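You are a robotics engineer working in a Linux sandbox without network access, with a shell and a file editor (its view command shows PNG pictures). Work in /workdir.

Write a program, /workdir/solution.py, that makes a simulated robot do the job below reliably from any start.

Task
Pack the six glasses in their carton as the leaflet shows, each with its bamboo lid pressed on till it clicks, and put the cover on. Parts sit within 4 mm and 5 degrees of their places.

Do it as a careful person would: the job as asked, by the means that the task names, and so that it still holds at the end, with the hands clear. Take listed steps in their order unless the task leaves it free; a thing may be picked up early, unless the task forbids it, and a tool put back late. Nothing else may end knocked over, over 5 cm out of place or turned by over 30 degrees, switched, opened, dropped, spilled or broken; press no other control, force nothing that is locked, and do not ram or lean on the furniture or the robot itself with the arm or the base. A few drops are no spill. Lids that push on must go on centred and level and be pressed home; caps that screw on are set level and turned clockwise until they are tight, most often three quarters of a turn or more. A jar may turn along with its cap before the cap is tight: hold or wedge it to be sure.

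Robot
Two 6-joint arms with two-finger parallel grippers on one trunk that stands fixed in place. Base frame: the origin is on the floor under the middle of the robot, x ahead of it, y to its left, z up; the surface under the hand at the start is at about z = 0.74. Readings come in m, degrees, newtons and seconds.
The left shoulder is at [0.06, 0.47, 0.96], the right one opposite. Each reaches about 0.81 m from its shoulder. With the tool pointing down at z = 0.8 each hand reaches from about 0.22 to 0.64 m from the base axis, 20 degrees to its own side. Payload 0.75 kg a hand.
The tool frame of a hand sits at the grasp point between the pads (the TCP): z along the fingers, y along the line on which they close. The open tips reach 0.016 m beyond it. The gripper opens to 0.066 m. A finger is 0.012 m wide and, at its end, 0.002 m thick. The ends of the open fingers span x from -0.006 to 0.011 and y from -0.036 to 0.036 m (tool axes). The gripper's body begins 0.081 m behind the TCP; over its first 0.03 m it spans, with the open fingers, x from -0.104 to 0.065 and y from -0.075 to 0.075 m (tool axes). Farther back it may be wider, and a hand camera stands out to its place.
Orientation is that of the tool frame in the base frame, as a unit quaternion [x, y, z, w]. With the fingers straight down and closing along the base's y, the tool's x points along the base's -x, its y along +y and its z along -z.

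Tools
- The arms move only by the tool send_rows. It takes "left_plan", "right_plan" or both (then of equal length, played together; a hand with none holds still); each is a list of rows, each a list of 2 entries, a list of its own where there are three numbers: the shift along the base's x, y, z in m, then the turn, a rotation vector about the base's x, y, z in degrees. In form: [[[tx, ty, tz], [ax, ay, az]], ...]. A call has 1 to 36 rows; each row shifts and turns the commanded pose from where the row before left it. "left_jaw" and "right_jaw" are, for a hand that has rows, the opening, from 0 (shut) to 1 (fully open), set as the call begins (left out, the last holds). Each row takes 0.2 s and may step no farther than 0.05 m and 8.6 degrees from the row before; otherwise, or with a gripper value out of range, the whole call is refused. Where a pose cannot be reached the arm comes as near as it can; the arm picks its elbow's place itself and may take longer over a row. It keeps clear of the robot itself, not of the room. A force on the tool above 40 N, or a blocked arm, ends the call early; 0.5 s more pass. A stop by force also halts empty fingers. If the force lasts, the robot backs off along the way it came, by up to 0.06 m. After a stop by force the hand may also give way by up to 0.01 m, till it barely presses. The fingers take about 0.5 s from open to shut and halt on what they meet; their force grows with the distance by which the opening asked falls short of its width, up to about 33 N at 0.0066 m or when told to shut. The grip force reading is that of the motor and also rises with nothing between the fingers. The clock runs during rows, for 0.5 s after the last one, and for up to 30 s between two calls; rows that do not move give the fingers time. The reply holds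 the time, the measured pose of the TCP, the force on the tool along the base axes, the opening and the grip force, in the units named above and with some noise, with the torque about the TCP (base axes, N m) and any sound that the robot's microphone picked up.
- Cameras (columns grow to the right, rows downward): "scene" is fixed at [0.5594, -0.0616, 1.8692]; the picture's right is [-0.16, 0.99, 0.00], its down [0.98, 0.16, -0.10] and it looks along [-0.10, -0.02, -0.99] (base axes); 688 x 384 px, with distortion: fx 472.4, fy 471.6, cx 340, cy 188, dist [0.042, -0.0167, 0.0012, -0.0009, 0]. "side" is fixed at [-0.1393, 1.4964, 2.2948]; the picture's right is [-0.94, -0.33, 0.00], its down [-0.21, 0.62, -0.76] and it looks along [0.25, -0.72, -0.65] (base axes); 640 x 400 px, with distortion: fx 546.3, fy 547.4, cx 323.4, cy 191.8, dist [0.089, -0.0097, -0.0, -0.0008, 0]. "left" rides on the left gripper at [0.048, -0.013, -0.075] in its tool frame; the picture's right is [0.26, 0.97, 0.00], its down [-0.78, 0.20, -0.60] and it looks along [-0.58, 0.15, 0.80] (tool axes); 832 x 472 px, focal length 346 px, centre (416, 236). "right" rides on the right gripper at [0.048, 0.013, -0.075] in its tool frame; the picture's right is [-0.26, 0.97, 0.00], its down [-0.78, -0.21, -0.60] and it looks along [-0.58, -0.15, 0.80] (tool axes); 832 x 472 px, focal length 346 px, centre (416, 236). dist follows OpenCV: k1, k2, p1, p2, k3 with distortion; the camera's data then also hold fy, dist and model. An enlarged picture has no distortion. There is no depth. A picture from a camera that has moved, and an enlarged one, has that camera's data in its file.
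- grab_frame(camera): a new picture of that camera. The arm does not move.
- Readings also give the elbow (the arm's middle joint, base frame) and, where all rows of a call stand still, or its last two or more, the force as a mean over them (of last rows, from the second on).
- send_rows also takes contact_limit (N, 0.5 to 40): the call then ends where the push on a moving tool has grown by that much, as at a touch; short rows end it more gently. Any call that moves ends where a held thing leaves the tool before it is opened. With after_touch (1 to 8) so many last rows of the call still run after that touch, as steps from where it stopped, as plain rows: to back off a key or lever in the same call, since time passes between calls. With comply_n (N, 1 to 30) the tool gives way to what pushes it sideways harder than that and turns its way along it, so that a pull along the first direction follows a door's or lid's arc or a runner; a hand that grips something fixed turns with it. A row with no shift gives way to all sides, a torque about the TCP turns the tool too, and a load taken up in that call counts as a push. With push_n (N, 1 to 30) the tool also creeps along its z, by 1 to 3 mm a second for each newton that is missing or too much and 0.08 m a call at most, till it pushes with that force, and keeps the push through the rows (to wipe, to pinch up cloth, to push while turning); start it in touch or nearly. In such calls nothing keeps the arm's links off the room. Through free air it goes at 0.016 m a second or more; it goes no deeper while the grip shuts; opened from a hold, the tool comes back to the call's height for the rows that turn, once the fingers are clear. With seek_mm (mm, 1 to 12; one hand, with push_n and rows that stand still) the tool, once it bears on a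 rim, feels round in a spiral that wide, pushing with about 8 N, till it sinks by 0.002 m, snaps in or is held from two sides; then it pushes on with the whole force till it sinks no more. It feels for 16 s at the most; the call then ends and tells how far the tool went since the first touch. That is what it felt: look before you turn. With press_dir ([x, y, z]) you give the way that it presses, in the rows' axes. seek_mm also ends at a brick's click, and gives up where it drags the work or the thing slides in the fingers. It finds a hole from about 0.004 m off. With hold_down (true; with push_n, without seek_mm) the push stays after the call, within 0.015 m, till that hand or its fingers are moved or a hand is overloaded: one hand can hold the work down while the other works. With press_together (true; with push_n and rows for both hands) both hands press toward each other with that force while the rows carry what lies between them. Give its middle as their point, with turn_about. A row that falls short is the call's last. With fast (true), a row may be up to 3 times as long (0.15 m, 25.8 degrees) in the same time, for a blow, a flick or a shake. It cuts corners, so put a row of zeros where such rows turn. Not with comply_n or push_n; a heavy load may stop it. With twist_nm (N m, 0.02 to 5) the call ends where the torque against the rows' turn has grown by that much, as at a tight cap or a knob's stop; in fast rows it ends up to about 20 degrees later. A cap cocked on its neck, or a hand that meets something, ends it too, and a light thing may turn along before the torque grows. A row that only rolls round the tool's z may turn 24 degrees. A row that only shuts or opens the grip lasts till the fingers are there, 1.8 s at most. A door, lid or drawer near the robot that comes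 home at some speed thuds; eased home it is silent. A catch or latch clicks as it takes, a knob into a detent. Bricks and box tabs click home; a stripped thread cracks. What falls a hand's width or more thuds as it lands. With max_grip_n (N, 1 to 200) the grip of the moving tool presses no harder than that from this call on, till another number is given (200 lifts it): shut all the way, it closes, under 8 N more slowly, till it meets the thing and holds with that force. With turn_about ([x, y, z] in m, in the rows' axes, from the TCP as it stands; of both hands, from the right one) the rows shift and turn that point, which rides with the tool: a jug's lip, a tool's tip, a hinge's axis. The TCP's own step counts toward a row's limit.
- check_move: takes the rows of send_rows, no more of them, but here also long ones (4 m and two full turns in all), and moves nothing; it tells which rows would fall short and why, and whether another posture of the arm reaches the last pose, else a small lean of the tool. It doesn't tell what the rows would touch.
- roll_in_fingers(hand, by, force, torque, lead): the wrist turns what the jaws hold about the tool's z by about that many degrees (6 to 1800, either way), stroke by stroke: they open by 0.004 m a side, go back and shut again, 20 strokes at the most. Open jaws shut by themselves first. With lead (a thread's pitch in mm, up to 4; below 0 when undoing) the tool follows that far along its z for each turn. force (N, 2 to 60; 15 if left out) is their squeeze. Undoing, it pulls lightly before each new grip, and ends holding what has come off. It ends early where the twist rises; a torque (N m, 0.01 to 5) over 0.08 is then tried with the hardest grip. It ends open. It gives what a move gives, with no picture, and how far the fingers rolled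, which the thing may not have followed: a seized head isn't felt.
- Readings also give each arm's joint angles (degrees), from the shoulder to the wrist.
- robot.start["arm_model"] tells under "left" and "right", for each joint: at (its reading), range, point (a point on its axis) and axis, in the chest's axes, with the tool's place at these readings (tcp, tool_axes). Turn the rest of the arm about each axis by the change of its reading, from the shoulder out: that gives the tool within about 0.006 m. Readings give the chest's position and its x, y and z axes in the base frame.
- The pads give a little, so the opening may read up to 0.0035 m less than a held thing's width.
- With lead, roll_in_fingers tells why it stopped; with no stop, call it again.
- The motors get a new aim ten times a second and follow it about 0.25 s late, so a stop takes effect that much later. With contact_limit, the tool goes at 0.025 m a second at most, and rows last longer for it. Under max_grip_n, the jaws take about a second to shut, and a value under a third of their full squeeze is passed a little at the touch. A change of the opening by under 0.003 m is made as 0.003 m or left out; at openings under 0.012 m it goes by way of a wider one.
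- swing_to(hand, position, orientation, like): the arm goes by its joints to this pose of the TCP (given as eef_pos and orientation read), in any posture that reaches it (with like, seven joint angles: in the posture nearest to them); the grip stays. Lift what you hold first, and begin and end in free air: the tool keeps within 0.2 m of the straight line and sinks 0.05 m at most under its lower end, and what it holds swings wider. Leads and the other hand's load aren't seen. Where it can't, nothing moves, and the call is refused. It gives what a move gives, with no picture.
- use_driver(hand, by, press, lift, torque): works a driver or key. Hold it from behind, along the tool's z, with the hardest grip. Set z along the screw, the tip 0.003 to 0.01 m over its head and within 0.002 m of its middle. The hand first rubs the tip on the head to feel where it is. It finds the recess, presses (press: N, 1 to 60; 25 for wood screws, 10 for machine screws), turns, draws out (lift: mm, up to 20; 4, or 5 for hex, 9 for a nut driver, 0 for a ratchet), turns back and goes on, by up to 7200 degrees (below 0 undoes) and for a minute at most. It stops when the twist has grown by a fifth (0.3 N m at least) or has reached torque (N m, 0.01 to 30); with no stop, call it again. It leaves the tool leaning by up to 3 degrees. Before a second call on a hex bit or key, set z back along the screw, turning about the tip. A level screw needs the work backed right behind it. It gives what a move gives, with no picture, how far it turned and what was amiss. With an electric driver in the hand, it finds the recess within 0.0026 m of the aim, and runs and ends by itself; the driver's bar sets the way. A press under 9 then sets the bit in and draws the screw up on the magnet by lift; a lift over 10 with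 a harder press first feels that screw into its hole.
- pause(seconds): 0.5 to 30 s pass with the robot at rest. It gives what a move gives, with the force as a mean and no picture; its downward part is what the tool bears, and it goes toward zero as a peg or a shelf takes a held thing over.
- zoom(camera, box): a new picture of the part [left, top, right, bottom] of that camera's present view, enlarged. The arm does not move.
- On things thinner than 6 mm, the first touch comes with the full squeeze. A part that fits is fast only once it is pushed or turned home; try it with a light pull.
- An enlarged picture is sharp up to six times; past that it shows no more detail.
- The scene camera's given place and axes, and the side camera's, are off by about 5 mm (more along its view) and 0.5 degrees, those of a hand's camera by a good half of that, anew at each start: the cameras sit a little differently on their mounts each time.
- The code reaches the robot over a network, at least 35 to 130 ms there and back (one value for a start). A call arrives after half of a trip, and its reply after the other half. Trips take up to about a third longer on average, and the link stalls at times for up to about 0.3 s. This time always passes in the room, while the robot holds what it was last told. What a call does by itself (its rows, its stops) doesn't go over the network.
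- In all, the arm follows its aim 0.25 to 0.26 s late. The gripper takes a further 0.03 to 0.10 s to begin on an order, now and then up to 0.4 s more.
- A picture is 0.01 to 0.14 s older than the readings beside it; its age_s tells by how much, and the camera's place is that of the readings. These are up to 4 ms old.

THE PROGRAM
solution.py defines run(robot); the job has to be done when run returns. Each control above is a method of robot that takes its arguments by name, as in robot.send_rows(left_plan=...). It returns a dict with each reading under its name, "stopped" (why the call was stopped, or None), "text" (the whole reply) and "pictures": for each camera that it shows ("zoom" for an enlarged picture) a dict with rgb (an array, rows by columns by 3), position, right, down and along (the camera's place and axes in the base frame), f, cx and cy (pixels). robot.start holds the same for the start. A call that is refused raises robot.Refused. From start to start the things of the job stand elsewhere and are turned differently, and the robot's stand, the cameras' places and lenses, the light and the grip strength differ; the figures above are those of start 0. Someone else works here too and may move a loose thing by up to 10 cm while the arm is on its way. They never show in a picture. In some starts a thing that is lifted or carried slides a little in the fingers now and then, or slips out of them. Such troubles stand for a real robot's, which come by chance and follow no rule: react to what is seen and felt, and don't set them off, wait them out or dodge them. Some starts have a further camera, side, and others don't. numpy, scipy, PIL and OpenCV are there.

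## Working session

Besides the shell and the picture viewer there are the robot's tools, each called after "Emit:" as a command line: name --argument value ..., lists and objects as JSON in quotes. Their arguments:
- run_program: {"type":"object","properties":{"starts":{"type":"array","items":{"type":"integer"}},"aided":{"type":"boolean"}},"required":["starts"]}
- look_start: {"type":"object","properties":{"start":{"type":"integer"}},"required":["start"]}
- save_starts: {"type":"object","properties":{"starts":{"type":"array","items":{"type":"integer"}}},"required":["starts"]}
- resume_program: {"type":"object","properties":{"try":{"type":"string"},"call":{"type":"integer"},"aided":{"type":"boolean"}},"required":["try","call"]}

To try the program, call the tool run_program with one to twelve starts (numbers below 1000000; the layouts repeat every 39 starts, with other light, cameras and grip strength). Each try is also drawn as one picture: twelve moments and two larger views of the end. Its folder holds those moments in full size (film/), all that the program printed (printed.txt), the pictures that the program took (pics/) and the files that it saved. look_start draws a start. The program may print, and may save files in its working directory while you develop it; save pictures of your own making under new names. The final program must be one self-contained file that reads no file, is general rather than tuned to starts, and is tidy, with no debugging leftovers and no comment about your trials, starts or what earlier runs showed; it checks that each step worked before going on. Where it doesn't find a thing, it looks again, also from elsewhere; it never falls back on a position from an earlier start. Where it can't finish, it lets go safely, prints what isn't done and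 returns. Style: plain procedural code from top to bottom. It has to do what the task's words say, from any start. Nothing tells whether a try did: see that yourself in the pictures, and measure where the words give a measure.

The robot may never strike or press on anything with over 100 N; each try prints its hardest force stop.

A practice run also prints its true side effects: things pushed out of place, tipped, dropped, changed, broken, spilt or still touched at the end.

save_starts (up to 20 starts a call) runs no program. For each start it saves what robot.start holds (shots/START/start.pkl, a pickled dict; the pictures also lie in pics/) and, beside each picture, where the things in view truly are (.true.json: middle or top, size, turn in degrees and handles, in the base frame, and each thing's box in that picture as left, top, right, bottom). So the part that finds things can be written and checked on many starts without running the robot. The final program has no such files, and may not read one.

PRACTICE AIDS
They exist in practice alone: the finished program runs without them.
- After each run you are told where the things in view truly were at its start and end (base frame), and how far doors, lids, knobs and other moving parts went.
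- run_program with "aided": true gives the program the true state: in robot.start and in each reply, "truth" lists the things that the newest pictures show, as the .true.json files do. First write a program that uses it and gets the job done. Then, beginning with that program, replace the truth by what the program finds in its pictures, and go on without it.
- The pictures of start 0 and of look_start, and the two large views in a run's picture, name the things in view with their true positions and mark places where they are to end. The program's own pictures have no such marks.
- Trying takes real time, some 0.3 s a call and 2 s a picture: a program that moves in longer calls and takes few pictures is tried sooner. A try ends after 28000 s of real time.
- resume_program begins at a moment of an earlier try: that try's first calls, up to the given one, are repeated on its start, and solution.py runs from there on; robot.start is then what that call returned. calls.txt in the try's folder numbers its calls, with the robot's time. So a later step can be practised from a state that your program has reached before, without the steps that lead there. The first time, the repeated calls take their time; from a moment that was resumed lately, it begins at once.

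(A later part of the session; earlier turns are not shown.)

```bash
cd /workdir; cat src/c_filter.py src/d_vision.py src/e_search.py
```

```text
# ---------------------------------------------------------------- the filter

def spread(shift, angle):
    """Six standard deviations from millimetres and degrees, each one number or three."""
    return np.r_[np.broadcast_to(shift, 3) * MM, np.radians(np.broadcast_to(angle, 3))]


def new_slot(sigma):
    """Adds six errors to the filter and returns their place in it."""
    size = len(STATE["mean"])
    STATE["mean"] = np.r_[STATE["mean"], np.zeros(6)]
    STATE["cov"] = np.pad(STATE["cov"], (0, 6))
    slot = slice(size, size + 6)
    STATE["cov"][slot, slot] = np.diag(sigma ** 2)
    return slot


def forget(slot, sigma, keep=0.0):
    """Lets errors fade to the share keep, and makes up for the rest with fresh doubt."""
    STATE["mean"][slot] *= keep
    STATE["cov"][slot, :] *= keep
    STATE["cov"][:, slot] *= keep
    STATE["cov"][slot, slot] += (1 - keep ** 2) * np.diag(sigma ** 2)


def add_thing(name, kind, base, sigma, parent=None):
    slot = THINGS[name]["slot"] if name in THINGS else new_slot(sigma)
    forget(slot, sigma)
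    THINGS[name] = dict(kind=kind, shape=KINDS[kind]["shape"] if kind in KINDS else None,
                        parent=parent, base=base, slot=slot, known=True)


def offset(slot):
    error = STATE["mean"][slot]
    return pose(turn(error[3:]), error[:3])


def true_joints(hand):
    return STATE["joints"][hand] + np.degrees(STATE["mean"][STATE["joint slot"][hand]])


def place(name):
    """The best estimate of a thing's pose in the base frame."""
    thing = THINGS[name]
    if name in SIDE:
        return chain(name, true_joints(name))[0] @ offset(thing["slot"])
    local = thing["base"] @ offset(thing["slot"])
    return place(thing["parent"]) @ local if thing["parent"] else local


def frame_twists(frame, point):
    """How a point shifts and turns, in base axes, with small errors in the axes of a frame."""
    axes = frame[:3, :3]
    return np.block([[axes, np.cross(axes.T, point - frame[:3, 3]).T], [np.zeros((3, 3)), axes]])


def twists(name, point):
    """How a point that rides with a thing shifts and turns with each error in the filter."""
    if name is None:
        return np.zeros((6, len(STATE["mean"])))
    result = twists(THINGS[name]["parent"], point)
    result[:, THINGS[name]["slot"]] = frame_twists(place(name), point)
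    if name in SIDE:
        _, pivots, axes = chain(name, true_joints(name))
        result[:, STATE["joint slot"][name]] = np.c_[np.cross(axes, point - pivots), axes].T
    return result


def doubt(name, shift):
    """Allows that a thing has moved by about so many millimetres, in the ways that it is free to."""
    thing = THINGS[name]
    spin = 0.7 if KINDS[thing["kind"]]["period"] else 0.001
    if thing["parent"] in SIDE:
        origin, rock = thing["base"][:3, 3], 0.2 + 10 * STATE["reply"][thing["parent"] + "_width"]
        ways = (frame_twists(thing["base"], origin).T @ frame_twists(pose(position=PAD), origin)
                * spread((1, 0.15, 1), (rock, 0.7, 0.12)))
    elif thing["parent"] is None or thing["kind"] == "glass":
        ways = np.diag(spread((1, 1, 0.01), (0.005, 0.005, spin)))
    else:
        ways = np.diag(spread(1, (0.7, 0.7, spin)))
    STATE["cov"][thing["slot"], thing["slot"]] += shift ** 2 * ways @ ways.T


def reset(name, frame, parent, shift):
    """Drops what was known of a thing: it is at this pose in the frame of parent, give or take the shift."""
    add_thing(name, THINGS[name]["kind"], frame, spread(0.15, (0.1, 0.1, 0.1)), parent)
    doubt(name, shift)


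def take_readings(reply):
    """Notes where the arms are read to be. What the joint offsets leave unexplained fades as they move."""
    STATE["reply"] = reply
    for hand in SIDE:
        read = pose(Rotation.from_quat(reply[hand + "_orientation"]).as_matrix(), reply[hand + "_eef_pos"])
        joints = joints_for(hand, read)
        travel = np.abs(joints - STATE["joints"].get(hand, joints)).max()
        forget(THINGS[hand]["slot"], spread(0.4, 0.15), np.exp(-travel / 20))
        slot = STATE["joint slot"][hand]
        STATE["cov"][slot, slot] += np.eye(6) * np.radians(0.004) ** 2 * travel
        STATE["read"][hand], STATE["joints"][hand] = read, joints
        THINGS[hand]["shape"] = gripper_shape(round(reply[hand + "_width"] / MM * 2) / 2)


def camera_pose(picture):
    axes = np.array([picture["right"], picture["down"], picture["along"]]).T
    return pose(Rotation.from_matrix(axes).as_matrix(), picture["position"])


def start_filter(robot):
    STATE.clear()
    THINGS.clear()
    STATE.update(robot=robot, mean=np.zeros(0), cov=np.zeros((0, 0)), joints={}, read={}, lens={},
                 random=np.random.default_rng(0))
    STATE["jitter"] = new_slot(spread(1, 1))
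    STATE["joint slot"] = {hand: new_slot(np.radians([0.7, 0.8, 0.8, 2.2, 1.5, 2.2])) for hand in SIDE}
    for hand in SIDE:
        add_thing(hand, "hand", None, spread(0.4, 0.15))
    take_readings(robot.start)
    add_thing("room", "room", np.eye(4), spread(0.01, 0.001))
    THINGS["room"]["shape"] = room_shape(200)
    for kind in KINDS:
        for name in names_of(kind):
            add_thing(name, kind, np.eye(4), spread(1, 1))
            THINGS[name]["known"] = False
    for camera, picture in robot.start["pictures"].items():
        STATE["lens"][camera] = picture
        if camera in SIDE:
            mount = inverse(STATE["read"][camera]) @ camera_pose(picture)
            add_thing(camera + " camera", "camera", mount, spread((2.2, 2.2, 4), 0.22), camera)
        else:
            add_thing(camera + " camera", "camera", camera_pose(picture), spread((5, 5, 10), 0.5))


def saved_filter():
    return STATE["mean"].copy(), STATE["cov"].copy()


def restore_filter(saved):
    STATE["mean"], STATE["cov"] = saved[0].copy(), saved[1].copy()


# ---------------------------------------------------------------- fitting a model to a picture

def project(picture, camera, points):
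    local = apply(inverse(camera), points)
    depth = np.maximum(local[:, 2:], 0.005)
    return local[:, :2] / depth * picture["f"] + [picture["cx"] - 0.5, picture["cy"] - 0.5]


def rays_through(picture, camera, pixels):
    rays = np.c_[(pixels - [picture["cx"] - 0.5, picture["cy"] - 0.5]) / picture["f"], np.ones(len(pixels))]
    return rays @ camera[:3, :3].T / np.linalg.norm(rays, axis=1, keepdims=True)


def sample(picture, pixels):
    """Log colours at pixels; their differences do not depend on exposure or colour cast."""
    if "log" not in picture:
        picture["log"] = np.log(cv2.GaussianBlur(picture["rgb"].astype(np.float32), (0, 0), 0.6) + 12)
    pixels = np.clip(pixels, -10, 10000).astype(np.float32)
    return cv2.remap(picture["log"], pixels[..., 0], pixels[..., 1], cv2.INTER_LINEAR, borderMode=cv2.BORDER_REPLICATE)


@lru_cache(maxsize=64)
def arm_shape(hand, joints):
    _, pivots, axes = chain(hand, joints)
    links = []
    for a, b, across, half in ((pivots[1], pivots[2], axes[1], 0.045), (pivots[2], pivots[3], axes[2], 0.035)):
        over = np.cross(across, b - a) / np.linalg.norm(b - a)
        links.append(solid([(end + half * (i * across + j * over)) / MM
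                            for end in (a, b) for i in (1, -1) for j in (1, -1)], BLACK, False))
    return shape_of(links)


def bodies(ignore=()):
    """Pose and solid of every part of every known thing and of the arms."""
    result = []
    for name, thing in THINGS.items():
        if thing["shape"] and thing["known"] and name not in ignore:
            frame = place(name)
            result += [(frame, s) for s in thing["shape"]["solids"]]
            if name in SIDE:
                result += [(np.eye(4), s) for s in arm_shape(name, tuple(true_joints(name).round()))["solids"]]
    return result


def cast(eye, rays, ignore):
    """Distance to the first body on each ray, and the log colour expected there in light from above."""
    depth, opaque = np.full((2, len(rays)), 9.0)
    colour = np.tile(np.array(FLOOR_GREY, float), (len(rays), 1))
    for frame, body in bodies(ignore):
        toward = apply(frame, body["centre"]) - eye
        cone = toward @ toward - body["radius"] ** 2
        near = np.flatnonzero(rays @ toward > (np.sqrt(cone) if cone > 0 else -9))
        if len(near) == 0:
            continue
        normals = body["planes"][:, :3] @ frame[:3, :3].T
        slope = rays[near] @ normals.T + 1e-12
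        reach = (normals @ (frame[:3, 3] - eye) - body["planes"][:, 3]) / slope
        entries = np.where(slope < 0, reach, -9)
        entry = entries.max(1)
        hit = (entry > 0) & (entry < np.where(slope > 0, reach, 9).min(1)) & (entry < opaque[near])
        depth[near[hit]] = np.minimum(depth[near[hit]], entry[hit])
        if body["colour"] is not None:
            opaque[near[hit]] = entry[hit]
            light = 0.45 + 0.55 * np.maximum(normals[entries[hit].argmax(1), 2], 0)
            colour[near[hit]] = np.outer(light, body["colour"])
    return depth, np.log(colour + 12)


def expected_edges(name, picture):
    """The edge samples of a thing that should show in a picture.

    Each has a point, a pixel, a normal (a pixel long, or more where pixels are finer than the model),
    the colour step across it (zero where that is uncertain) and, on a glass's rim, the rim's half width.
    """
    frame, camera = place(name) @ offset(STATE["jitter"]), place(picture["camera"])
    eye, is_glass = camera[:3, 3], THINGS[name]["kind"] == "glass"
    edges = THINGS[name]["shape"]["edges"]
    view = apply(inverse(frame), eye) - edges[:, :3]
    front_a, front_b = (view * edges[:, 6:9]).sum(1) > 0, (view * edges[:, 9:]).sum(1) > 0
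    crease = (edges[:, 6:9] * edges[:, 9:]).sum(1) < 0.9
    printed = np.zeros(len(edges), bool)
    if name == "straw box":
        printed = (edges[:, 1] * view[:, 1] > 0) & (np.abs(view[:, 1]) < 0.2 * np.linalg.norm(view, axis=1))
    edges = edges[np.where(crease, front_a | front_b, front_a != front_b) & ~printed]
    pixels = project(picture, camera, apply(frame, edges[:, :3]))
    edges = edges[((pixels > 3) & (pixels < np.array(picture["rgb"].shape[1::-1]) - 4)).all(1)]
    edges = edges[::len(edges) // 700 + 1]
    points = apply(frame, edges[:, :3])
    pixels = project(picture, camera, points)
    along = project(picture, camera, points + 1e-5 * edges[:, 3:6] @ frame[:3, :3].T) - pixels
    normals = along[:, ::-1] * [-1, 1] / (np.linalg.norm(along, axis=1, keepdims=True) + 1e-12)
    outward = pixels - project(picture, camera, apply(frame, edges[:, :3] * [0, 0, 1]))
    normals[(normals * outward).sum(1) < 0] *= -1
    probes = np.vstack([pixels, pixels + 1.5 * normals, pixels - 1.5 * normals])
    depth, colour = cast(eye, rays_through(picture, camera, probes), [name] * is_glass)
    depth, colour = depth.reshape(3, -1), colour.reshape(3, -1, 3)
    distance = np.linalg.norm(points - eye, axis=1)
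    steps = colour[1] - colour[2]
    steps[is_glass | (np.linalg.norm(steps, axis=1) < 0.4)] = 0
    per_mm = picture["f"] * MM / ((points - eye) @ camera[:3, 2])
    unit = np.maximum(1, per_mm * (0.5 if is_glass else 0.3))
    rim = 1.15 * per_mm / unit * (is_glass & (edges[:, 2] > 105 * MM))
    shows = (depth[0] > distance - 0.7 * MM) & (depth.min(0) > distance - 15 * MM)
    return dict(points=points[shows], pixels=pixels[shows], normals=(normals * unit[:, None])[shows],
                steps=steps[shows], rim=rim[shows], sure=((rim > 0) | steps.any(1))[shows])


def seen_edges(picture, edges, reach):
    """Offsets along the normals, and weights, of the best matches in the picture for each edge sample."""
    offsets = np.arange(-reach - 1, reach + 2)
    normals, steps, rim = edges["normals"][:, None], edges["steps"], edges["rim"][:, None]

    def profile(shift):
        lines = edges["pixels"][:, None] + (offsets + shift)[..., None] * normals
        return sum(sample(picture, lines + k * normals[..., ::-1] * [1, -1]) for k in (-1.3, 0, 1.3)) / 3

    after, before = profile(rim + 1), profile(-rim - 1)
    shade = 0.65 * (steps.std(1, keepdims=True) > 0.2)      # where the hue changes, brightness counts for less
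    steps = steps - shade * steps.mean(1, keepdims=True)
    found = after - before - shade[:, None] * (after - before).mean(2, keepdims=True)
    size, change = np.linalg.norm(steps, axis=1)[:, None] + 1e-9, np.linalg.norm(found, axis=2) + 1e-9
    signal = np.where(size > 0.1, np.einsum("ijk,ik->ij", found, steps) / size, change)
    weight = np.where(size > 0.1, np.minimum((signal - 0.06) / (0.15 * size), (signal / change - 0.3) / 0.4),
                      np.minimum((signal - 0.08) / 0.25, 0.5))
    if rim.any():
        ridge = np.mean([np.minimum(np.linalg.norm(inner - after, axis=2), np.linalg.norm(inner - before, axis=2))
                         for inner in (profile(k * rim) for k in (-0.55, 0, 0.55))], axis=0)
        outermost = change - np.maximum(*[np.linalg.norm(profile(rim + k) - after, axis=2) for k in (2.5, 4.5)])
        signal = np.where(rim > 0, ridge, change)
        weight = np.where(rim > 0, (ridge - 0.06) / 0.15, np.minimum(outermost / 0.15, 0.8))
    left, centre, right = signal[:, :-2], signal[:, 1:-1], signal[:, 2:]
    weight = np.clip(weight[:, 1:-1], 0, 1) * ((centre >= left) & (centre > right))
    where = offsets[1:-1] + 0.5 * (left - right) / np.minimum(left - 2 * centre + right, -1e-6)
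    best = np.argsort(-weight * (1 + centre), axis=1)[:, :min(2 + reach // 4, 8)]
    return np.take_along_axis(where, best, 1), np.take_along_axis(weight, best, 1)


def align(slopes, where, weight, centre, cov, blur, tries, worth):
    """The small motion that best lays the edges on their matches, annealed from many starting guesses."""
    firmness, size = np.linalg.inv(cov), len(centre)
    share = min(1.0, worth / len(slopes))
    guesses = np.zeros((tries, size))
    guesses[1:] = centre + 1.3 * STATE["random"].standard_normal((tries - 1, size)) @ np.linalg.cholesky(cov).T
    products = (slopes[:, :, None] * slopes[:, None]).reshape(len(slopes), -1)
    while True:
        for _ in range(2):
            near = weight * np.exp(-0.5 * ((where - (guesses @ slopes.T)[:, :, None]) / blur) ** 2)
            total = near.sum(2)
            trust = share / blur ** 2 / (total + 0.15)
            information = ((trust * total) @ products).reshape(-1, size, size)
            pull = (trust * (near * where).sum(2)) @ slopes + firmness @ centre
            guesses = np.linalg.solve(information + firmness, pull[..., None])[..., 0]
        surprise = np.einsum("ij,jk,ik->i", guesses - centre, firmness, guesses - centre)
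        order = np.argsort(surprise / 2 - share * np.log(total + 0.15).sum(1))
        if blur <= 0.6:
            return guesses[order[0]], information[order[0]], surprise[order[0]]
        guesses = guesses[order[:len(order) // 2 + 1]]
        blur = max(0.6, 0.65 * blur)


def sensitivity(name, picture, edges):
    """How the filter's errors move a thing against a camera, and how that motion shifts the edge samples."""
    camera, points, normals = place(picture["camera"]), edges["points"], edges["normals"]
    pivot = points.mean(0)
    relative = twists(name, pivot) - twists(picture["camera"], pivot)
    relative[:, STATE["jitter"]] = frame_twists(place(name), pivot)
    shifts = np.array([((project(picture, camera, points + 1e-6 * axis) - edges["pixels"]) * normals).sum(1)
                       for axis in np.eye(3)]).T / (1e-6 * (normals ** 2).sum(1, keepdims=True))
    return relative, np.c_[shifts, np.cross(points - pivot, shifts)]


def fit(name, pictures, least=0.55, near=False):
    """Fits a thing to pictures of one moment and, if the share least of its edges match, corrects the filter.

    Returns that share, or None where too little of the thing is in view. With near, the edges are
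    only sought close to where they are expected.
    """
    forget(STATE["jitter"], spread(0.15, 0.1))
    prior, cov = STATE["mean"].copy(), STATE["cov"]
    for stage in (1 if near else 0, 1, 2):
        views = [(picture, expected_edges(name, picture)) for picture in pictures]
        views = [(picture, edges) for picture, edges in views if edges["sure"].sum() >= 16]
        if not views:
            STATE["mean"] = prior
            return None
        relative, slopes = zip(*[sensitivity(name, *view) for view in views])
        relative, slopes = np.vstack(relative), block_diag(*slopes)
        relative_cov = relative @ cov @ relative.T
        doubt_px = np.sqrt(np.percentile(((slopes @ relative_cov) * slopes).sum(1), 90))
        reach = int(min(3.5 * doubt_px + 4, (70, 8, 4)[stage]))
        where, weight = map(np.vstack, zip(*[seen_edges(*view, reach) for view in views]))
        centre = relative @ (prior - STATE["mean"])
        tries = int(np.clip(8 * doubt_px, 1, 120)) if stage == 0 else 1
        blur = np.clip(doubt_px / 2, 1.2, (6, 2, 1.2)[stage])
        some = slice(None, None, 1 + (len(slopes) * tries) // 20000)
        worth = 1 if THINGS[name]["kind"] in SCENERY else 60 * len(views)
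        motion, information, surprise = align(slopes[some], where[some], weight[some], centre, relative_cov,
                                              blur, tries, worth)
        gain = cov @ relative.T @ np.linalg.inv(relative_cov)
        STATE["mean"] = prior + gain @ (motion - centre)
    matches = (weight * (np.abs(where - (slopes @ motion)[:, None]) < 1.2)).max(1)
    sure = np.concatenate([edges["sure"] for _, edges in views])
    share, STATE["evidence"] = matches[sure].mean(), (matches.sum(), len(matches))
    if THINGS[name]["kind"] == "glass" and (~sure).sum() >= 20:       # from the side, its outline shows best
        share = max(share, 0.5 * share + 0.6 * matches[~sure].mean())
    STATE["last fit"] = (sure.sum(), len(sure), share, matches.mean(), surprise, doubt_px)  # DEV
    if surprise > 40:
        share, STATE["evidence"] = 0.0, (0, len(matches))
    if share < least:
        STATE["mean"] = prior
        return share
    remaining = np.linalg.inv(np.linalg.inv(relative_cov) + information)
    STATE["cov"] = cov - gain @ (relative_cov - remaining) @ gain.T
    STATE["cov"] = (STATE["cov"] + STATE["cov"].T) / 2
    STATE["mean"][STATE["jitter"]] = 0
    return share


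def follow(name, pictures, least=0.55):
    """Like fit, but takes the thing as shifted where that explains the pictures clearly better."""
    before = saved_filter()
    share = fit(name, pictures, least)
    for shift, enough in ((4, 0.88), (14, 0.6)):
        if share is None or share > enough:
            break
        best, evidence = saved_filter(), STATE["evidence"]
        restore_filter(before)
        doubt(name, shift)
        shifted = fit(name, pictures, max(least, share + 0.05)) or 0
        matched, count = STATE["evidence"]
        if shifted >= max(least, share + 0.05) and matched > evidence[0] * count / evidence[1] + 0.04 * count + 6:
            trace("   shifted", name, shift, "%.2f > %.2f" % (shifted, share), np.round([*evidence, matched, count]))  # DEV
            share = shifted
        else:
            restore_filter(best)
            STATE["evidence"] = evidence
    return share


# ---------------------------------------------------------------- taking pictures and searching them

def zoomed(camera, box):
    picture = call("zoom", camera=camera, box=[int(round(b)) for b in box])["pictures"]["zoom"]
    return dict(picture, camera=camera + " camera")


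def grabbed(hand):
    picture = dict(call("grab_frame", camera=hand)["pictures"][hand], camera=hand + " camera")
    note("picture", picture)  # DEV
    return picture


def wide_picture(camera, low, high):
    """A sharp picture of the table between the corners low and high, pieced together from enlargements."""
    lens, frame = STATE["lens"][camera], place(camera + " camera")
    size = np.array(lens["rgb"].shape[1::-1])
    corners = np.array([(x, y, z) for x in (low[0], high[0]) for y in (low[1], high[1]) for z in (TABLE_Z, 0.86)])
    outline = cv2.convexHull(project(lens, frame, corners).astype(np.float32))[:, 0]
    first, last = np.clip(outline.min(0), 0, size), np.clip(outline.max(0), 0, size)
    scale = np.clip(np.linalg.norm(corners.mean(0) - frame[:3, 3]) / lens["f"] / (0.9 * MM), 1.5, 6)
    piece = size / scale
    last = np.minimum(np.maximum(last, first + piece), size)
    first = np.minimum(first, last - piece)
    result = dict(camera=camera + " camera", f=scale * lens["f"],
                  cx=scale * (lens["cx"] - first[0]), cy=scale * (lens["cy"] - first[1]))
    canvas = np.zeros((*(scale * (last - first))[::-1].astype(int), 3), np.uint8)
    lefts, tops = (np.linspace(a, b - p, int(np.ceil((b - a - p) / (0.92 * p) - 1e-6)) + 1)
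                   for a, b, p in zip(first, last, piece))
    for corner in [np.array([left, top]) for top in tops for left in lefts]:
        box = (corner + piece * np.array([(0, 0), (1, 0), (1, 1), (0, 1)])).astype(np.float32)
        if cv2.intersectConvexConvex(outline, box)[0] > 0:
            part = zoomed(camera, [*corner, *(corner + piece)])
            k = result["f"] / part["f"]
            warp = np.array([[k, 0, result["cx"] - 0.5 - k * (part["cx"] - 0.5)],
                             [0, k, result["cy"] - 0.5 - k * (part["cy"] - 0.5)]])
            cv2.warpAffine(part["rgb"], warp, canvas.shape[1::-1], canvas, cv2.INTER_CUBIC, cv2.BORDER_TRANSPARENT)
    result["rgb"] = canvas
    note("picture", result)  # DEV
    return result


def top_outline(kind):
    """Points on a kind's outline at the height of its top face, and the way in which its tint falls off there."""
    edges = KINDS[kind]["shape"]["edges"]
    edges = edges[(np.abs(edges[:, 2] - KINDS[kind]["top"] * MM) < 1e-4) & (np.abs(edges[:, 5]) < 0.01)]
    points, outward = edges[:, :2], edges[:, 6:8] + edges[:, 9:11]
    outward = outward / np.linalg.norm(outward, axis=1, keepdims=True)
    if kind == "glass":
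        return np.vstack([points + 1.2 * MM * outward, points - 1.2 * MM * outward]), np.vstack([-outward, outward])
    outer = ((points * outward).sum(1) > 0) | (kind != "tray")
    return points[outer], outward[outer]


def likely_poses(kind, picture, low, high, count):
    """The upright poses between the corners low and high where the top outline matches best, with their scores."""
    about = KINDS[kind]
    points, outward = top_outline(kind)
    margin = int(np.linalg.norm(points, axis=1).max() / MM) + 4
    coarse = 4 if kind == "tray" else 2 if about["period"] else 1
    first = np.array(low) - margin * MM
    size = (np.subtract(high, low) / MM + 2 * margin).astype(int) // coarse * coarse
    support = TABLE_Z if kind in ("tray", "carton") else TRAY_Z
    xs, ys = np.meshgrid(first[0] + MM * np.arange(size[0]), first[1] + MM * np.arange(size[1]))
    plane = np.c_[xs.ravel(), ys.ravel(), np.full(xs.size, support + about["top"] * MM)]
    pixels = project(picture, place(picture["camera"]), plane).reshape(*xs.shape, 2)
    tint = cv2.GaussianBlur(sample(picture, pixels) @ np.float32(about["tint"]), (0, 0), 2 if kind == "tray" else 0.7)
    slope = np.dstack(np.gradient(tint)[::-1])
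    slope /= np.linalg.norm(slope, axis=2, keepdims=True) + 0.03
    slope[((pixels < 0) | (pixels > picture["rgb"].shape[1::-1])).any(2)] = 0
    slope = cv2.resize(slope, None, fx=1 / coarse, fy=1 / coarse, interpolation=cv2.INTER_AREA)
    half = margin // coarse
    best, best_angle = -1, 0
    for angle in np.arange(0, max(about["period"], 1), 2.0):
        spin = about_z(angle)[:2, :2].T
        columns, rows = np.round(points @ spin / (coarse * MM) + half).astype(int).T
        template = np.zeros((2 * half + 1, 2 * half + 1, 2), np.float32)
        np.add.at(template, (rows, columns), -outward @ spin / len(points))
        score = cv2.matchTemplate(slope, template, cv2.TM_CCORR)
        best_angle, best = np.where(score > best, angle, best_angle), np.maximum(score, best)
    peaks = np.argwhere(best == cv2.dilate(best, np.ones((11, 11))))
    peaks = peaks[np.argsort(-best[tuple(peaks.T)])[:count]]
    return [(best[row, column], pose(about_z(best_angle[row, column]),
                                     [*(first + (np.array([column, row]) + half + 0.5) * coarse * MM - MM / 2), support]))
            for row, column in peaks]


def leaflet_poses(picture):
    """Poses of the leaflet with a corner of its foot at a corner of the largest white patch."""
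    rgb, camera = picture["rgb"], place(picture["camera"])
    table = np.median(rgb[rgb[:, :, 1] > 1.15 * rgb[:, :, 0]], axis=0)
    white = ((rgb[:, :, 0] > 1.4 * table[0]) & (rgb[:, :, 2] > 1.25 * table[2])).astype(np.uint8)
    result = []
    for patch in sorted(cv2.findContours(white, cv2.RETR_EXTERNAL, cv2.CHAIN_APPROX_SIMPLE)[0], key=cv2.contourArea)[-2:]:
        rays = rays_through(picture, camera, cv2.approxPolyDP(cv2.convexHull(patch), 5, True)[:, 0])
        corners = camera[:3, 3] + rays * (TABLE_Z - camera[2, 3]) / rays[:, 2:]
        for a, b in zip(np.roll(corners, -1, 0), corners):
            if 0.15 < np.linalg.norm(b - a) < 0.46:
                result += [(0.8, pose(about_z(heading(b - a)), corner) @ pose(position=(x, 0.074, 0)))
                           for corner, x in ((a, 0.21), (b, -0.21))]
    return result


def footprint(name, frame=None):
    """The outline of a thing on the table, in millimetres."""
    corners = apply(place(name) if frame is None else frame, THINGS[name]["shape"]["corners"])
    return cv2.convexHull((corners[:, :2] / MM).astype(np.float32))


def depth_in(outline, point):
    """How far a point lies inside an outline; negative outside."""
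    return cv2.pointPolygonTest(outline, (point[0] / MM, point[1] / MM), True) * MM


def standing(name, frame):
    """The frame set upright on the tray or the table under it."""
    on_tray = THINGS[name]["kind"] != "tray" and any(
        THINGS[tray]["known"] and depth_in(footprint(tray), frame[:2, 3]) > 0 for tray in names_of("tray"))
    return pose(about_z(heading(frame[:3, 0])), [*frame[:2, 3], TRAY_Z if on_tray else TABLE_Z])


def try_at(name, frame, picture):
    """Takes a thing as found if it fits the picture at this pose, where nothing else stands."""
    kind, outline = THINGS[name]["kind"], footprint(name, frame)
    for other, thing in THINGS.items():
        if (thing["kind"] in KINDS and thing["known"] and thing["parent"] is None
                and (thing["kind"] == "tray") == (kind == "tray")
                and cv2.intersectConvexConvex(outline, footprint(other))[0] > 0.2 * cv2.contourArea(outline)):
            return 0
    reset(name, standing(name, frame), None, 30)
    share = fit(name, [picture], 0.45, near=kind != "leaflet") or 0
    THINGS[name]["known"] = share >= 0.45
    return share


def search(picture, low, high):
    """Looks between the corners low and high for the things whose place is not known."""
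    for kind in KINDS:
        missing = [name for name in names_of(kind) if not THINGS[name]["known"]]
        if not missing:
            continue
        ranked, before = [], saved_filter()
        for score, frame in leaflet_poses(picture) if kind == "leaflet" else likely_poses(kind, picture, low, high, 16):
            if score > 0.35 and (len(ranked) < len(missing) + 3 or ranked[len(missing) - 1][0] < score + 1):
                ranked = sorted(ranked + [(score + try_at(missing[0], frame, picture), frame, score)], key=lambda r: -r[0])
                THINGS[missing[0]]["known"] = False
                restore_filter(before)
        trace(kind, *["%.2f+%.2f" % (r[2], r[0] - r[2]) for r in ranked[:len(missing) + 2]])  # DEV
        for merit, frame, _ in ranked:
            if missing and merit > (1.15 if kind in SCENERY else 1.35) and try_at(missing[0], frame, picture) >= 0.45:
                missing.pop(0)
```

```bash
cd /workdir; cat src/f_motion.py src/g_plan.py
```

```text
# ---------------------------------------------------------------- moving the arms

def call(control, **arguments):
    """Uses one of the robot's controls, and notes what was heard and where the arms have got to."""
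    try:
        reply = getattr(STATE["robot"], control)(**arguments)
    except STATE["robot"].Refused as refusal:
        STATE["command"] = {hand: None for hand in SIDE}
        raise Mishap(str(refusal))
    STATE["clicks"] += any(sound in str(reply.get("heard")) for sound in ("snap", "click"))
    if control in ("send_rows", "swing_to"):
        take_readings(reply)
        note("call", control, arguments, reply)  # DEV
    return reply


def start_servo():
    """Per joint: how far the command has to lead for the arm's weight, and by how much more to beat friction."""
    STATE.update(command={hand: None for hand in SIDE}, clicks=0, failures=0)
    STATE["lead"] = {hand: np.array([[0, -1.1, -0.3, 0, 0, 0], [0.12, 0.85, 0.28, 0.13, 0.18, 0.2]]).T for hand in SIDE}
    STATE["lead cov"] = {hand: np.tile(np.diag([0.3, 0.08]) ** 2, (6, 1, 1)) for hand in SIDE}


def read_joints_for(hand, tool):
    """What the joints will read when the tool truly is at this pose."""
    return (joints_for(hand, tool @ inverse(offset(THINGS[hand]["slot"])))
            - np.degrees(STATE["mean"][STATE["joint slot"][hand]]))


def anchor(hand):
    """Rows count from the last commanded pose, so this sets that pose to where the arm is."""
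    tool = chain(hand, STATE["joints"][hand] + STATE["lead"][hand][:, 0])[0]
    call("swing_to", hand=hand, position=tool[:3, 3].tolist(), like=list(STATE["reply"][hand + "_joint angles"]),
         orientation=Rotation.from_matrix(tool[:3, :3]).as_quat().tolist())
    STATE["command"][hand] = tool


def play(hand, commands):
    """Commands one set of joint angles after the other."""
    if STATE["command"][hand] is None:
        anchor(hand)
    rows, last = [], STATE["command"][hand]
    for joints in commands:
        goal = chain(hand, joints)[0]
        distance, angle = apart(last, goal)
        count = int(max(distance / 0.048, angle / 8.4)) + 1
        rows += count * [[((goal[:3, 3] - last[:3, 3]) / count).tolist(),
                          (np.degrees(turn_vector(goal[:3, :3] @ last[:3, :3].T)) / count).tolist()]]
        last = goal
    STATE["command"][hand] = last
    for first in range(0, len(rows), 36):
        stopped = call("send_rows", **{hand + "_plan": rows[first:first + 36]})["stopped"]
        if stopped:
            STATE["command"][hand] = None
            trace("STOPPED", hand, stopped)  # DEV
            raise Mishap(stopped)


def learn_lead(hand, direction, shortfall):
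    scatter = (0.07, 0.13, 0.25, 0.11, 0.22, 0.13)
    for joint in np.flatnonzero(np.abs(direction) > 0.9):
        cov, row = STATE["lead cov"][hand][joint], np.array([1, direction[joint]])
        gain = cov @ row / (row @ cov @ row + scatter[joint] ** 2)
        STATE["lead"][hand][joint] += gain * np.clip(shortfall[joint], -1, 1)
        cov += np.diag([0.02, 0.01]) ** 2 - np.outer(gain, row @ cov)
    STATE["lead"][hand][:, 1] = np.maximum(STATE["lead"][hand][:, 1], 0.03)


def resistance(hand):
    """The upward force on a hand, as the motors feel it."""
    return STATE["reply"][hand + "_contact_force"][2]


def move(hand, poses, push=0.0, point=None):
    """Goes through the poses, leading each joint by its friction, and ends with the joints at rest.

    Where nothing holds the hand up, what is left of the way corrects the leads.
    With push, the command runs on by as much as it takes to press straight down at the point with that force.
    """
    path = np.array([STATE["joints"][hand]] + [read_joints_for(hand, tool) for tool in poses])
    if push:
        _, pivots, axes = chain(hand, true_joints(hand))
        torque = np.cross(axes, point - pivots) @ [0, 0, -push]
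        path = np.vstack([path, path[-1] + np.outer(eased(2 + int(push / 4)), torque / STIFFNESS)])
    directions = np.tanh(np.diff(path, axis=0) / 0.025)
    weight, friction = STATE["lead"][hand].T
    commands = list(path[1:] + weight + friction * directions)
    commands = [path[0] + weight + friction * directions[0]] * (len(poses) > 1) + commands
    STATE["lead cov"][hand][:, 0, 0] += (np.array([0.1, 1, 0.6, 0.2, 0.3, 0.1]) * apart(place(hand), poses[-1])[0]) ** 2
    play(hand, commands + [commands[-1]] * 2 + [path[-1] + weight])
    note("move", hand, path[0], path[-1], directions[-1], STATE["lead"][hand].copy(), STATE["joints"][hand], push,  # DEV
         held_by(hand), STATE["reply"][hand + "_contact_force"])  # DEV
    if not push and resistance(hand) < 1.8:
        learn_lead(hand, directions[-1], path[-1] - STATE["joints"][hand])


def eased(count):
    steps = np.arange(1, count + 1) / count
    return 0.5 * steps + 0.25 * (1 - np.cos(np.pi * steps))


def line(start, goal, step=0.012):
    """Poses on the straight way from start to goal, about a step apart."""
    distance, angle = apart(start, goal)
    spin = turn_vector(goal[:3, :3] @ start[:3, :3].T)
    return [pose(turn(share * spin) @ start[:3, :3], start[:3, 3] + share * (goal[:3, 3] - start[:3, 3]))
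            for share in eased(int(max(distance / step, angle / (250 * step))) + 1)]


def arc(hand, start, goal, step=0.028):
    """Poses from start to goal, swinging round the shoulder and turning the way that the wrist can."""
    ends = []
    for tool in (start, goal):
        arm, yaw = tool[:3, 3] - shoulder(hand), heading(tool[:3, 1]) - 90
        ends.append(np.r_[heading(arm), np.hypot(arm[0], arm[1]), arm[2], (yaw - heading(arm) + 180) % 360 - 180,
                          turn_vector(about_z(-yaw) @ tool[:3, :3] @ tool_pose((0, 0, 0))[:3, :3].T)])
    change = ends[1] - ends[0]
    length = max(apart(start, goal)[0] / step, (abs(change[0] + change[3]) + 57 * abs(change[5])) / (200 * step))
    return [pose(about_z(c[0] + c[3]) @ turn(c[4:]) @ tool_pose((0, 0, 0))[:3, :3],
                 shoulder(hand) + about_z(c[0]) @ [c[1], 0, c[2]])
            for c in ends[0] + np.outer(eased(int(length) + 1), change)]


def glide(hand, goal, step=0.008, **options):
    move(hand, line(place(hand), goal, step), **options)


def set_jaw(hand, opening, force=200):
    """Opens or shuts the fingers and returns the width at which they end."""
    if STATE["command"][hand] is None:
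        anchor(hand)
    call("send_rows", **{hand + "_plan": [[[0, 0, 0], [0, 0, 0]]], hand + "_jaw": float(np.clip(opening / 0.066, 0, 1))},
         max_grip_n=force)
    return STATE["reply"][hand + "_width"]


# ---------------------------------------------------------------- planning

JOINT_LOW = np.array([-170, -100, 22, -110, 12, -170])
JOINT_HIGH = np.array([170, 68, 170, 110, 122, 170])
LONGEST = 0.602                         # from shoulder to wrist, with the elbow still a little bent
BACK_OFF = 0.07                         # from this far back along the fingers a grip is approached
ALL_ROUND = range(-180, 180, 15)
LENGTHWISE = (0, 180)

# grips (point in mm, headings of the tool, width in mm); squeeze in N; heights in mm at which the thing
# meets a rim on its way down into its place
HANDLING = {
    "carton": dict(grips=[((x, 63, 64), LENGTHWISE, 30) for x in (-45, 0, 35)] + [((0, -78.75, 48), LENGTHWISE, 7.5)]
                   + [((x, 14, 48), (90, 270), 7.5) for x in (-96.75, 96.75)], squeeze=12, rims=()),
    "long divider": dict(grips=[((0, 0, 64), LENGTHWISE, 3)], squeeze=25, rims=(74, 51)),
    "short divider": dict(grips=[((x, 0, 65), LENGTHWISE, 3) for x in (-24, 24)], squeeze=25, rims=(80, 26)),
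    "straw box": dict(grips=[((0, 0, 90), LENGTHWISE, 20)], squeeze=10, rims=(74,)),
    "brush tube": dict(grips=[((0, 0, 102), ALL_ROUND, 21)], squeeze=8, rims=(74,)),
    "glass": dict(grips=[((0, 0, 93), ALL_ROUND, 56)], squeeze=20, rims=(75, 69)),
    "lid": dict(grips=[((0, 0, 15), ALL_ROUND, 55)], squeeze=16, rims=(9,)),
    "cover": dict(grips=[((0, 0, 96), LENGTHWISE, 16)], squeeze=25, rims=(70, 23)),
}


def ease(hand, tool):
    """Degrees left to the nearest joint limit or stretched posture; a step that has failed may go a bit farther."""
    joints = joints_for(hand, tool)
    return np.minimum(joints - JOINT_LOW, JOINT_HIGH - joints).min() + 1.2 * STATE["failures"]


def pulled_in(hand, tool):
    """The pose, drawn a little toward the shoulder where the arm would be too stretched."""
    wrist = tool[:3, 3] - HAND * tool[:3, 2] - shoulder(hand)
    stretch = np.linalg.norm(wrist)
    return pose(tool[:3, :3], tool[:3, 3] - np.clip(stretch - LONGEST, 0, 0.025) * wrist / stretch)


def backed(tool, distance=BACK_OFF):
    return tool @ pose(position=(0, 0, -distance))


def grip_pose(point, yaw, tilt):
    return tool_pose(point, yaw, tilt) @ pose(position=-PAD)


def held_by(hand):
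    return next((name for name, thing in THINGS.items() if thing["parent"] == hand and thing["kind"] in KINDS), None)


def local_pose(name):
    """The pose of a thing in the hand that holds it or the thing that it sits in."""
    return THINGS[name]["base"] @ offset(THINGS[name]["slot"])


def obstacles(ignore):
    """Bounding boxes and face planes, in the base frame, of all that could be in the way."""
    boxes, planes = [], []
    for frame, body in bodies(ignore):
        corners, normals = apply(frame, body["corners"]), body["planes"][:, :3] @ frame[:3, :3].T
        boxes.append([corners.min(0), corners.max(0)])
        planes.append(np.c_[normals, body["planes"][:, 3] - normals @ frame[:3, 3]])
    return np.array(boxes), planes


def clearance(points, scene, enough=0.03):
    """How far the points are from the obstacles, up to enough; negative inside one."""
    boxes, planes = scene
    for index in np.flatnonzero(((boxes[:, 0] < points.max(0) + enough) & (boxes[:, 1] > points.min(0) - enough)).all(1)):
        near = points[((points > boxes[index, 0] - enough) & (points < boxes[index, 1] + enough)).all(1)]
        if len(near):
            enough = min(enough, (near @ planes[index][:, :3].T + planes[index][:, 3]).max(1).min())
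    return enough


def lowest_way(hand, start, goal, points, scene, rise=0.0, drop=0.0):
    """Poses that go up by rise or more, across, and down to drop above the goal; None if there are none.

    The points ride with the tool and keep clear of the obstacles while it goes across.
    """
    for margin, step in ((0.02, 0.028), (0.008, 0.012)):
        for level in np.arange(min(start[2, 3] + rise, goal[2, 3] + drop), 1.2, 0.015):
            up, over = (pulled_in(hand, raised(end, gain)) if gain > 0 else end for end, gain in
                        ((start, max(rise, level - start[2, 3])), (goal, max(drop, level - goal[2, 3]))))
            across = arc(hand, up, over, step)
            across[:-1] = [pulled_in(hand, tool) for tool in across[:-1]]
            if (min(ease(hand, tool) for tool in [up] + across) > min(0, ease(hand, start)) - 4
                    and all(clearance(apply(tool, points), scene, margin) >= margin for tool in [up] + across)):
                return (line(start, up, 0.018) * int(up[2, 3] > start[2, 3] + 0.001) + across
                        + line(over, raised(goal, drop), 0.018) * int(over[2, 3] > goal[2, 3] + drop + 0.001))
    return None


def plan_move(name, hands, targets, parent=None):
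    """The best hand, grip and target for carrying a thing to one of the targets, or None.

    The targets are poses in the frame of parent, each with a bonus. After failures, other grips get their turn.
    """
    kind, frame = THINGS[name]["kind"], place(name)
    handling, shape = HANDLING[kind], THINGS[name]["shape"]
    drop = max(handling["rims"], default=0) * MM * bool(parent) + 0.025
    base = place(parent) if parent else np.eye(4)
    itself = obstacles(set(THINGS) - {name})
    options = []
    for hand in hands:
        scene = obstacles({name, *SIDE})

        @lru_cache(maxsize=None)
        def merit(key, opening, lift):
            tool = np.reshape(key, (4, 4))
            slack = min(ease(hand, tool), ease(hand, pulled_in(hand, raised(tool, lift))) + 4, ease(hand, backed(tool))) / 20
            if slack <= 0:
                return slack
            space = (clearance(apply(tool, gripper_shape(opening)["points"]), scene, 0.012) - MM) / 0.008
            return min(slack, space, 1) * (1 + 0.1 * min(slack, 2) + 0.1 * space)

        for point, yaws, width in handling["grips"]:
            wide, narrow = min(width + 16, 66), min(width + 6, 66)
            for tilt in (0, 10, 20, 30, 40, 50, 60):
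                grips = [grip_pose(np.array(point) * MM, yaw, tilt) for yaw in yaws]
                for grip in grips:
                    taking = merit(tuple((frame @ grip).round(5).flat), wide, 0.04)
                    if taking <= 0 or clearance(apply(frame @ grip, gripper_shape(wide)["points"]), itself, 0.003) < 0.003:
                        continue
                    whim = 0.2 * STATE["failures"] * STATE["random"].random()
                    for target, bonus in targets:
                        leaving = merit(tuple((base @ target @ grip).round(5).flat), narrow, drop)
                        if leaving > 0:
                            score = min(taking, leaving) + 0.2 * (taking + leaving) - (tilt / 55) ** 2 + bonus
                            options.append((score + whim, dict(
                                hand=hand, grip=grip, tilt=tilt, width=width * MM, wide=wide * MM, narrow=narrow * MM,
                                parent=parent, target=target, drop=drop, aim=np.zeros(2))))
    scene = obstacles({name, *SIDE})
    for score, plan in sorted(options, key=lambda option: -option[0])[:12]:
        points = np.vstack([gripper_shape(plan["width"] / MM)["points"], apply(inverse(plan["grip"]), shape["points"])])
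        if lowest_way(plan["hand"], frame @ plan["grip"], base @ plan["target"] @ plan["grip"], points, scene, 0.035, drop):
            trace("plan", name, plan["hand"], "tilt", plan["tilt"], "score %.2f" % score,  # DEV
                  "yaw %.0f" % (heading((frame @ plan["grip"])[:3, 1]) - 90),  # DEV
                  "to %.0f" % (heading((base @ plan["target"] @ plan["grip"])[:3, 1]) - 90))  # DEV
            return plan
    return None


def alike(kind, target, bonus=0.0):
    """The poses in which a thing of this kind looks as it does at the target."""
    return [(target @ pose(about_z(angle)), bonus) for angle in np.arange(0, 360, KINDS[kind]["period"] or 15)]


def view_pose(hand, point, yaw, tilt, distance):
    """The tool pose in which the hand's camera sees the point at this distance between the open fingers."""
    seen = THINGS[hand + " camera"]["base"][:3, 3] + distance * np.array([-0.44, 0, 0.9])
    return tool_pose(point, yaw, tilt) @ pose(position=-seen * [1, 0, 1])


def best_view(hand, point, yaw, tilt, distance):
    """The free and reachable view of the point that is most like the one asked for."""
    scene = obstacles({hand})
    changes = [(a, b, c) for a in range(-4, 5) for b in range(-2, 4) for c in range(4)]
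    for a, b, c in sorted(changes, key=np.linalg.norm):
        tool = view_pose(hand, point, yaw + 15 * a, tilt + 10 * b, distance + 0.04 * c)
        if ease(hand, tool) > 5 and clearance(apply(tool, gripper_shape(66)["points"]), scene, 0.05) >= 0.05:
            return tool
    raise Mishap("no free place from which to look")


def packing_place():
    """Where both hands reach into the carton: between the trays at their near ends, the pockets to the right."""
    trays = sorted(names_of("tray"), key=lambda tray: place(tray)[1, 3])
    inner = []
    for tray, side in zip(trays, (1, -1)):
        corners = footprint(tray)[:, 0] * MM
        inner.append(corners[np.argmax(corners @ [-1, side])])
    ahead = np.mean([(heading(place(tray)[:3, 0]) + 45) % 90 - 45 for tray in trays])
    middle = pose(about_z(ahead + 180), [*np.mean(inner, 0), TABLE_Z]) @ pose(position=(-0.095, 0, 0))
    leeway = max(0, np.linalg.norm(inner[0] - inner[1]) / 2 - 0.105)
    return middle @ pose(position=(0, np.clip(middle[1, 3] - 0.01, -leeway, leeway), 0))


def free_spots(name):
    """The best few places, on a tray or the table, for setting a thing aside within easy reach."""
    frame, packing = place(name), footprint("carton", packing_place())
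    radius = np.linalg.norm(THINGS[name]["shape"]["corners"][:, :2], axis=1).max()
    trays = [footprint(tray) for tray in names_of("tray")]
    others = [footprint(other) for other, thing in THINGS.items()
              if thing["kind"] in KINDS and thing["kind"] != "tray" and thing["known"] and other != name]
    sides, spots = np.vstack(trays)[:, 0, 1] * MM, []
    for x in np.arange(0.26, 0.7, 0.015):
        for y in np.arange(sides.min() + radius, sides.max() - radius, 0.015):
            space = min(*(abs(depth_in(tray, (x, y))) for tray in trays), -depth_in(packing, (x, y)) - 0.03,
                        *(-depth_in(other, (x, y)) for other in others)) - radius
            stretch = min(np.hypot(*(shoulder(hand)[:2] - (x, y))) for hand in SIDE)
            way = np.hypot(*(frame[:2, 3] - (x, y)))
            if space > 0.012 and way > 0.05:
                spots.append((min(space, 0.035) - 0.02 * way - 0.15 * abs(stretch - 0.42), (x, y)))
    chosen = []
    for _, spot in sorted(spots, reverse=True):
        if len(chosen) < 10 and all(np.hypot(*np.subtract(spot, other)) > 0.03 for other in chosen):
            chosen.append(spot)
    return [standing(name, pose(frame[:3, :3], (*spot, 0))) for spot in chosen]
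```

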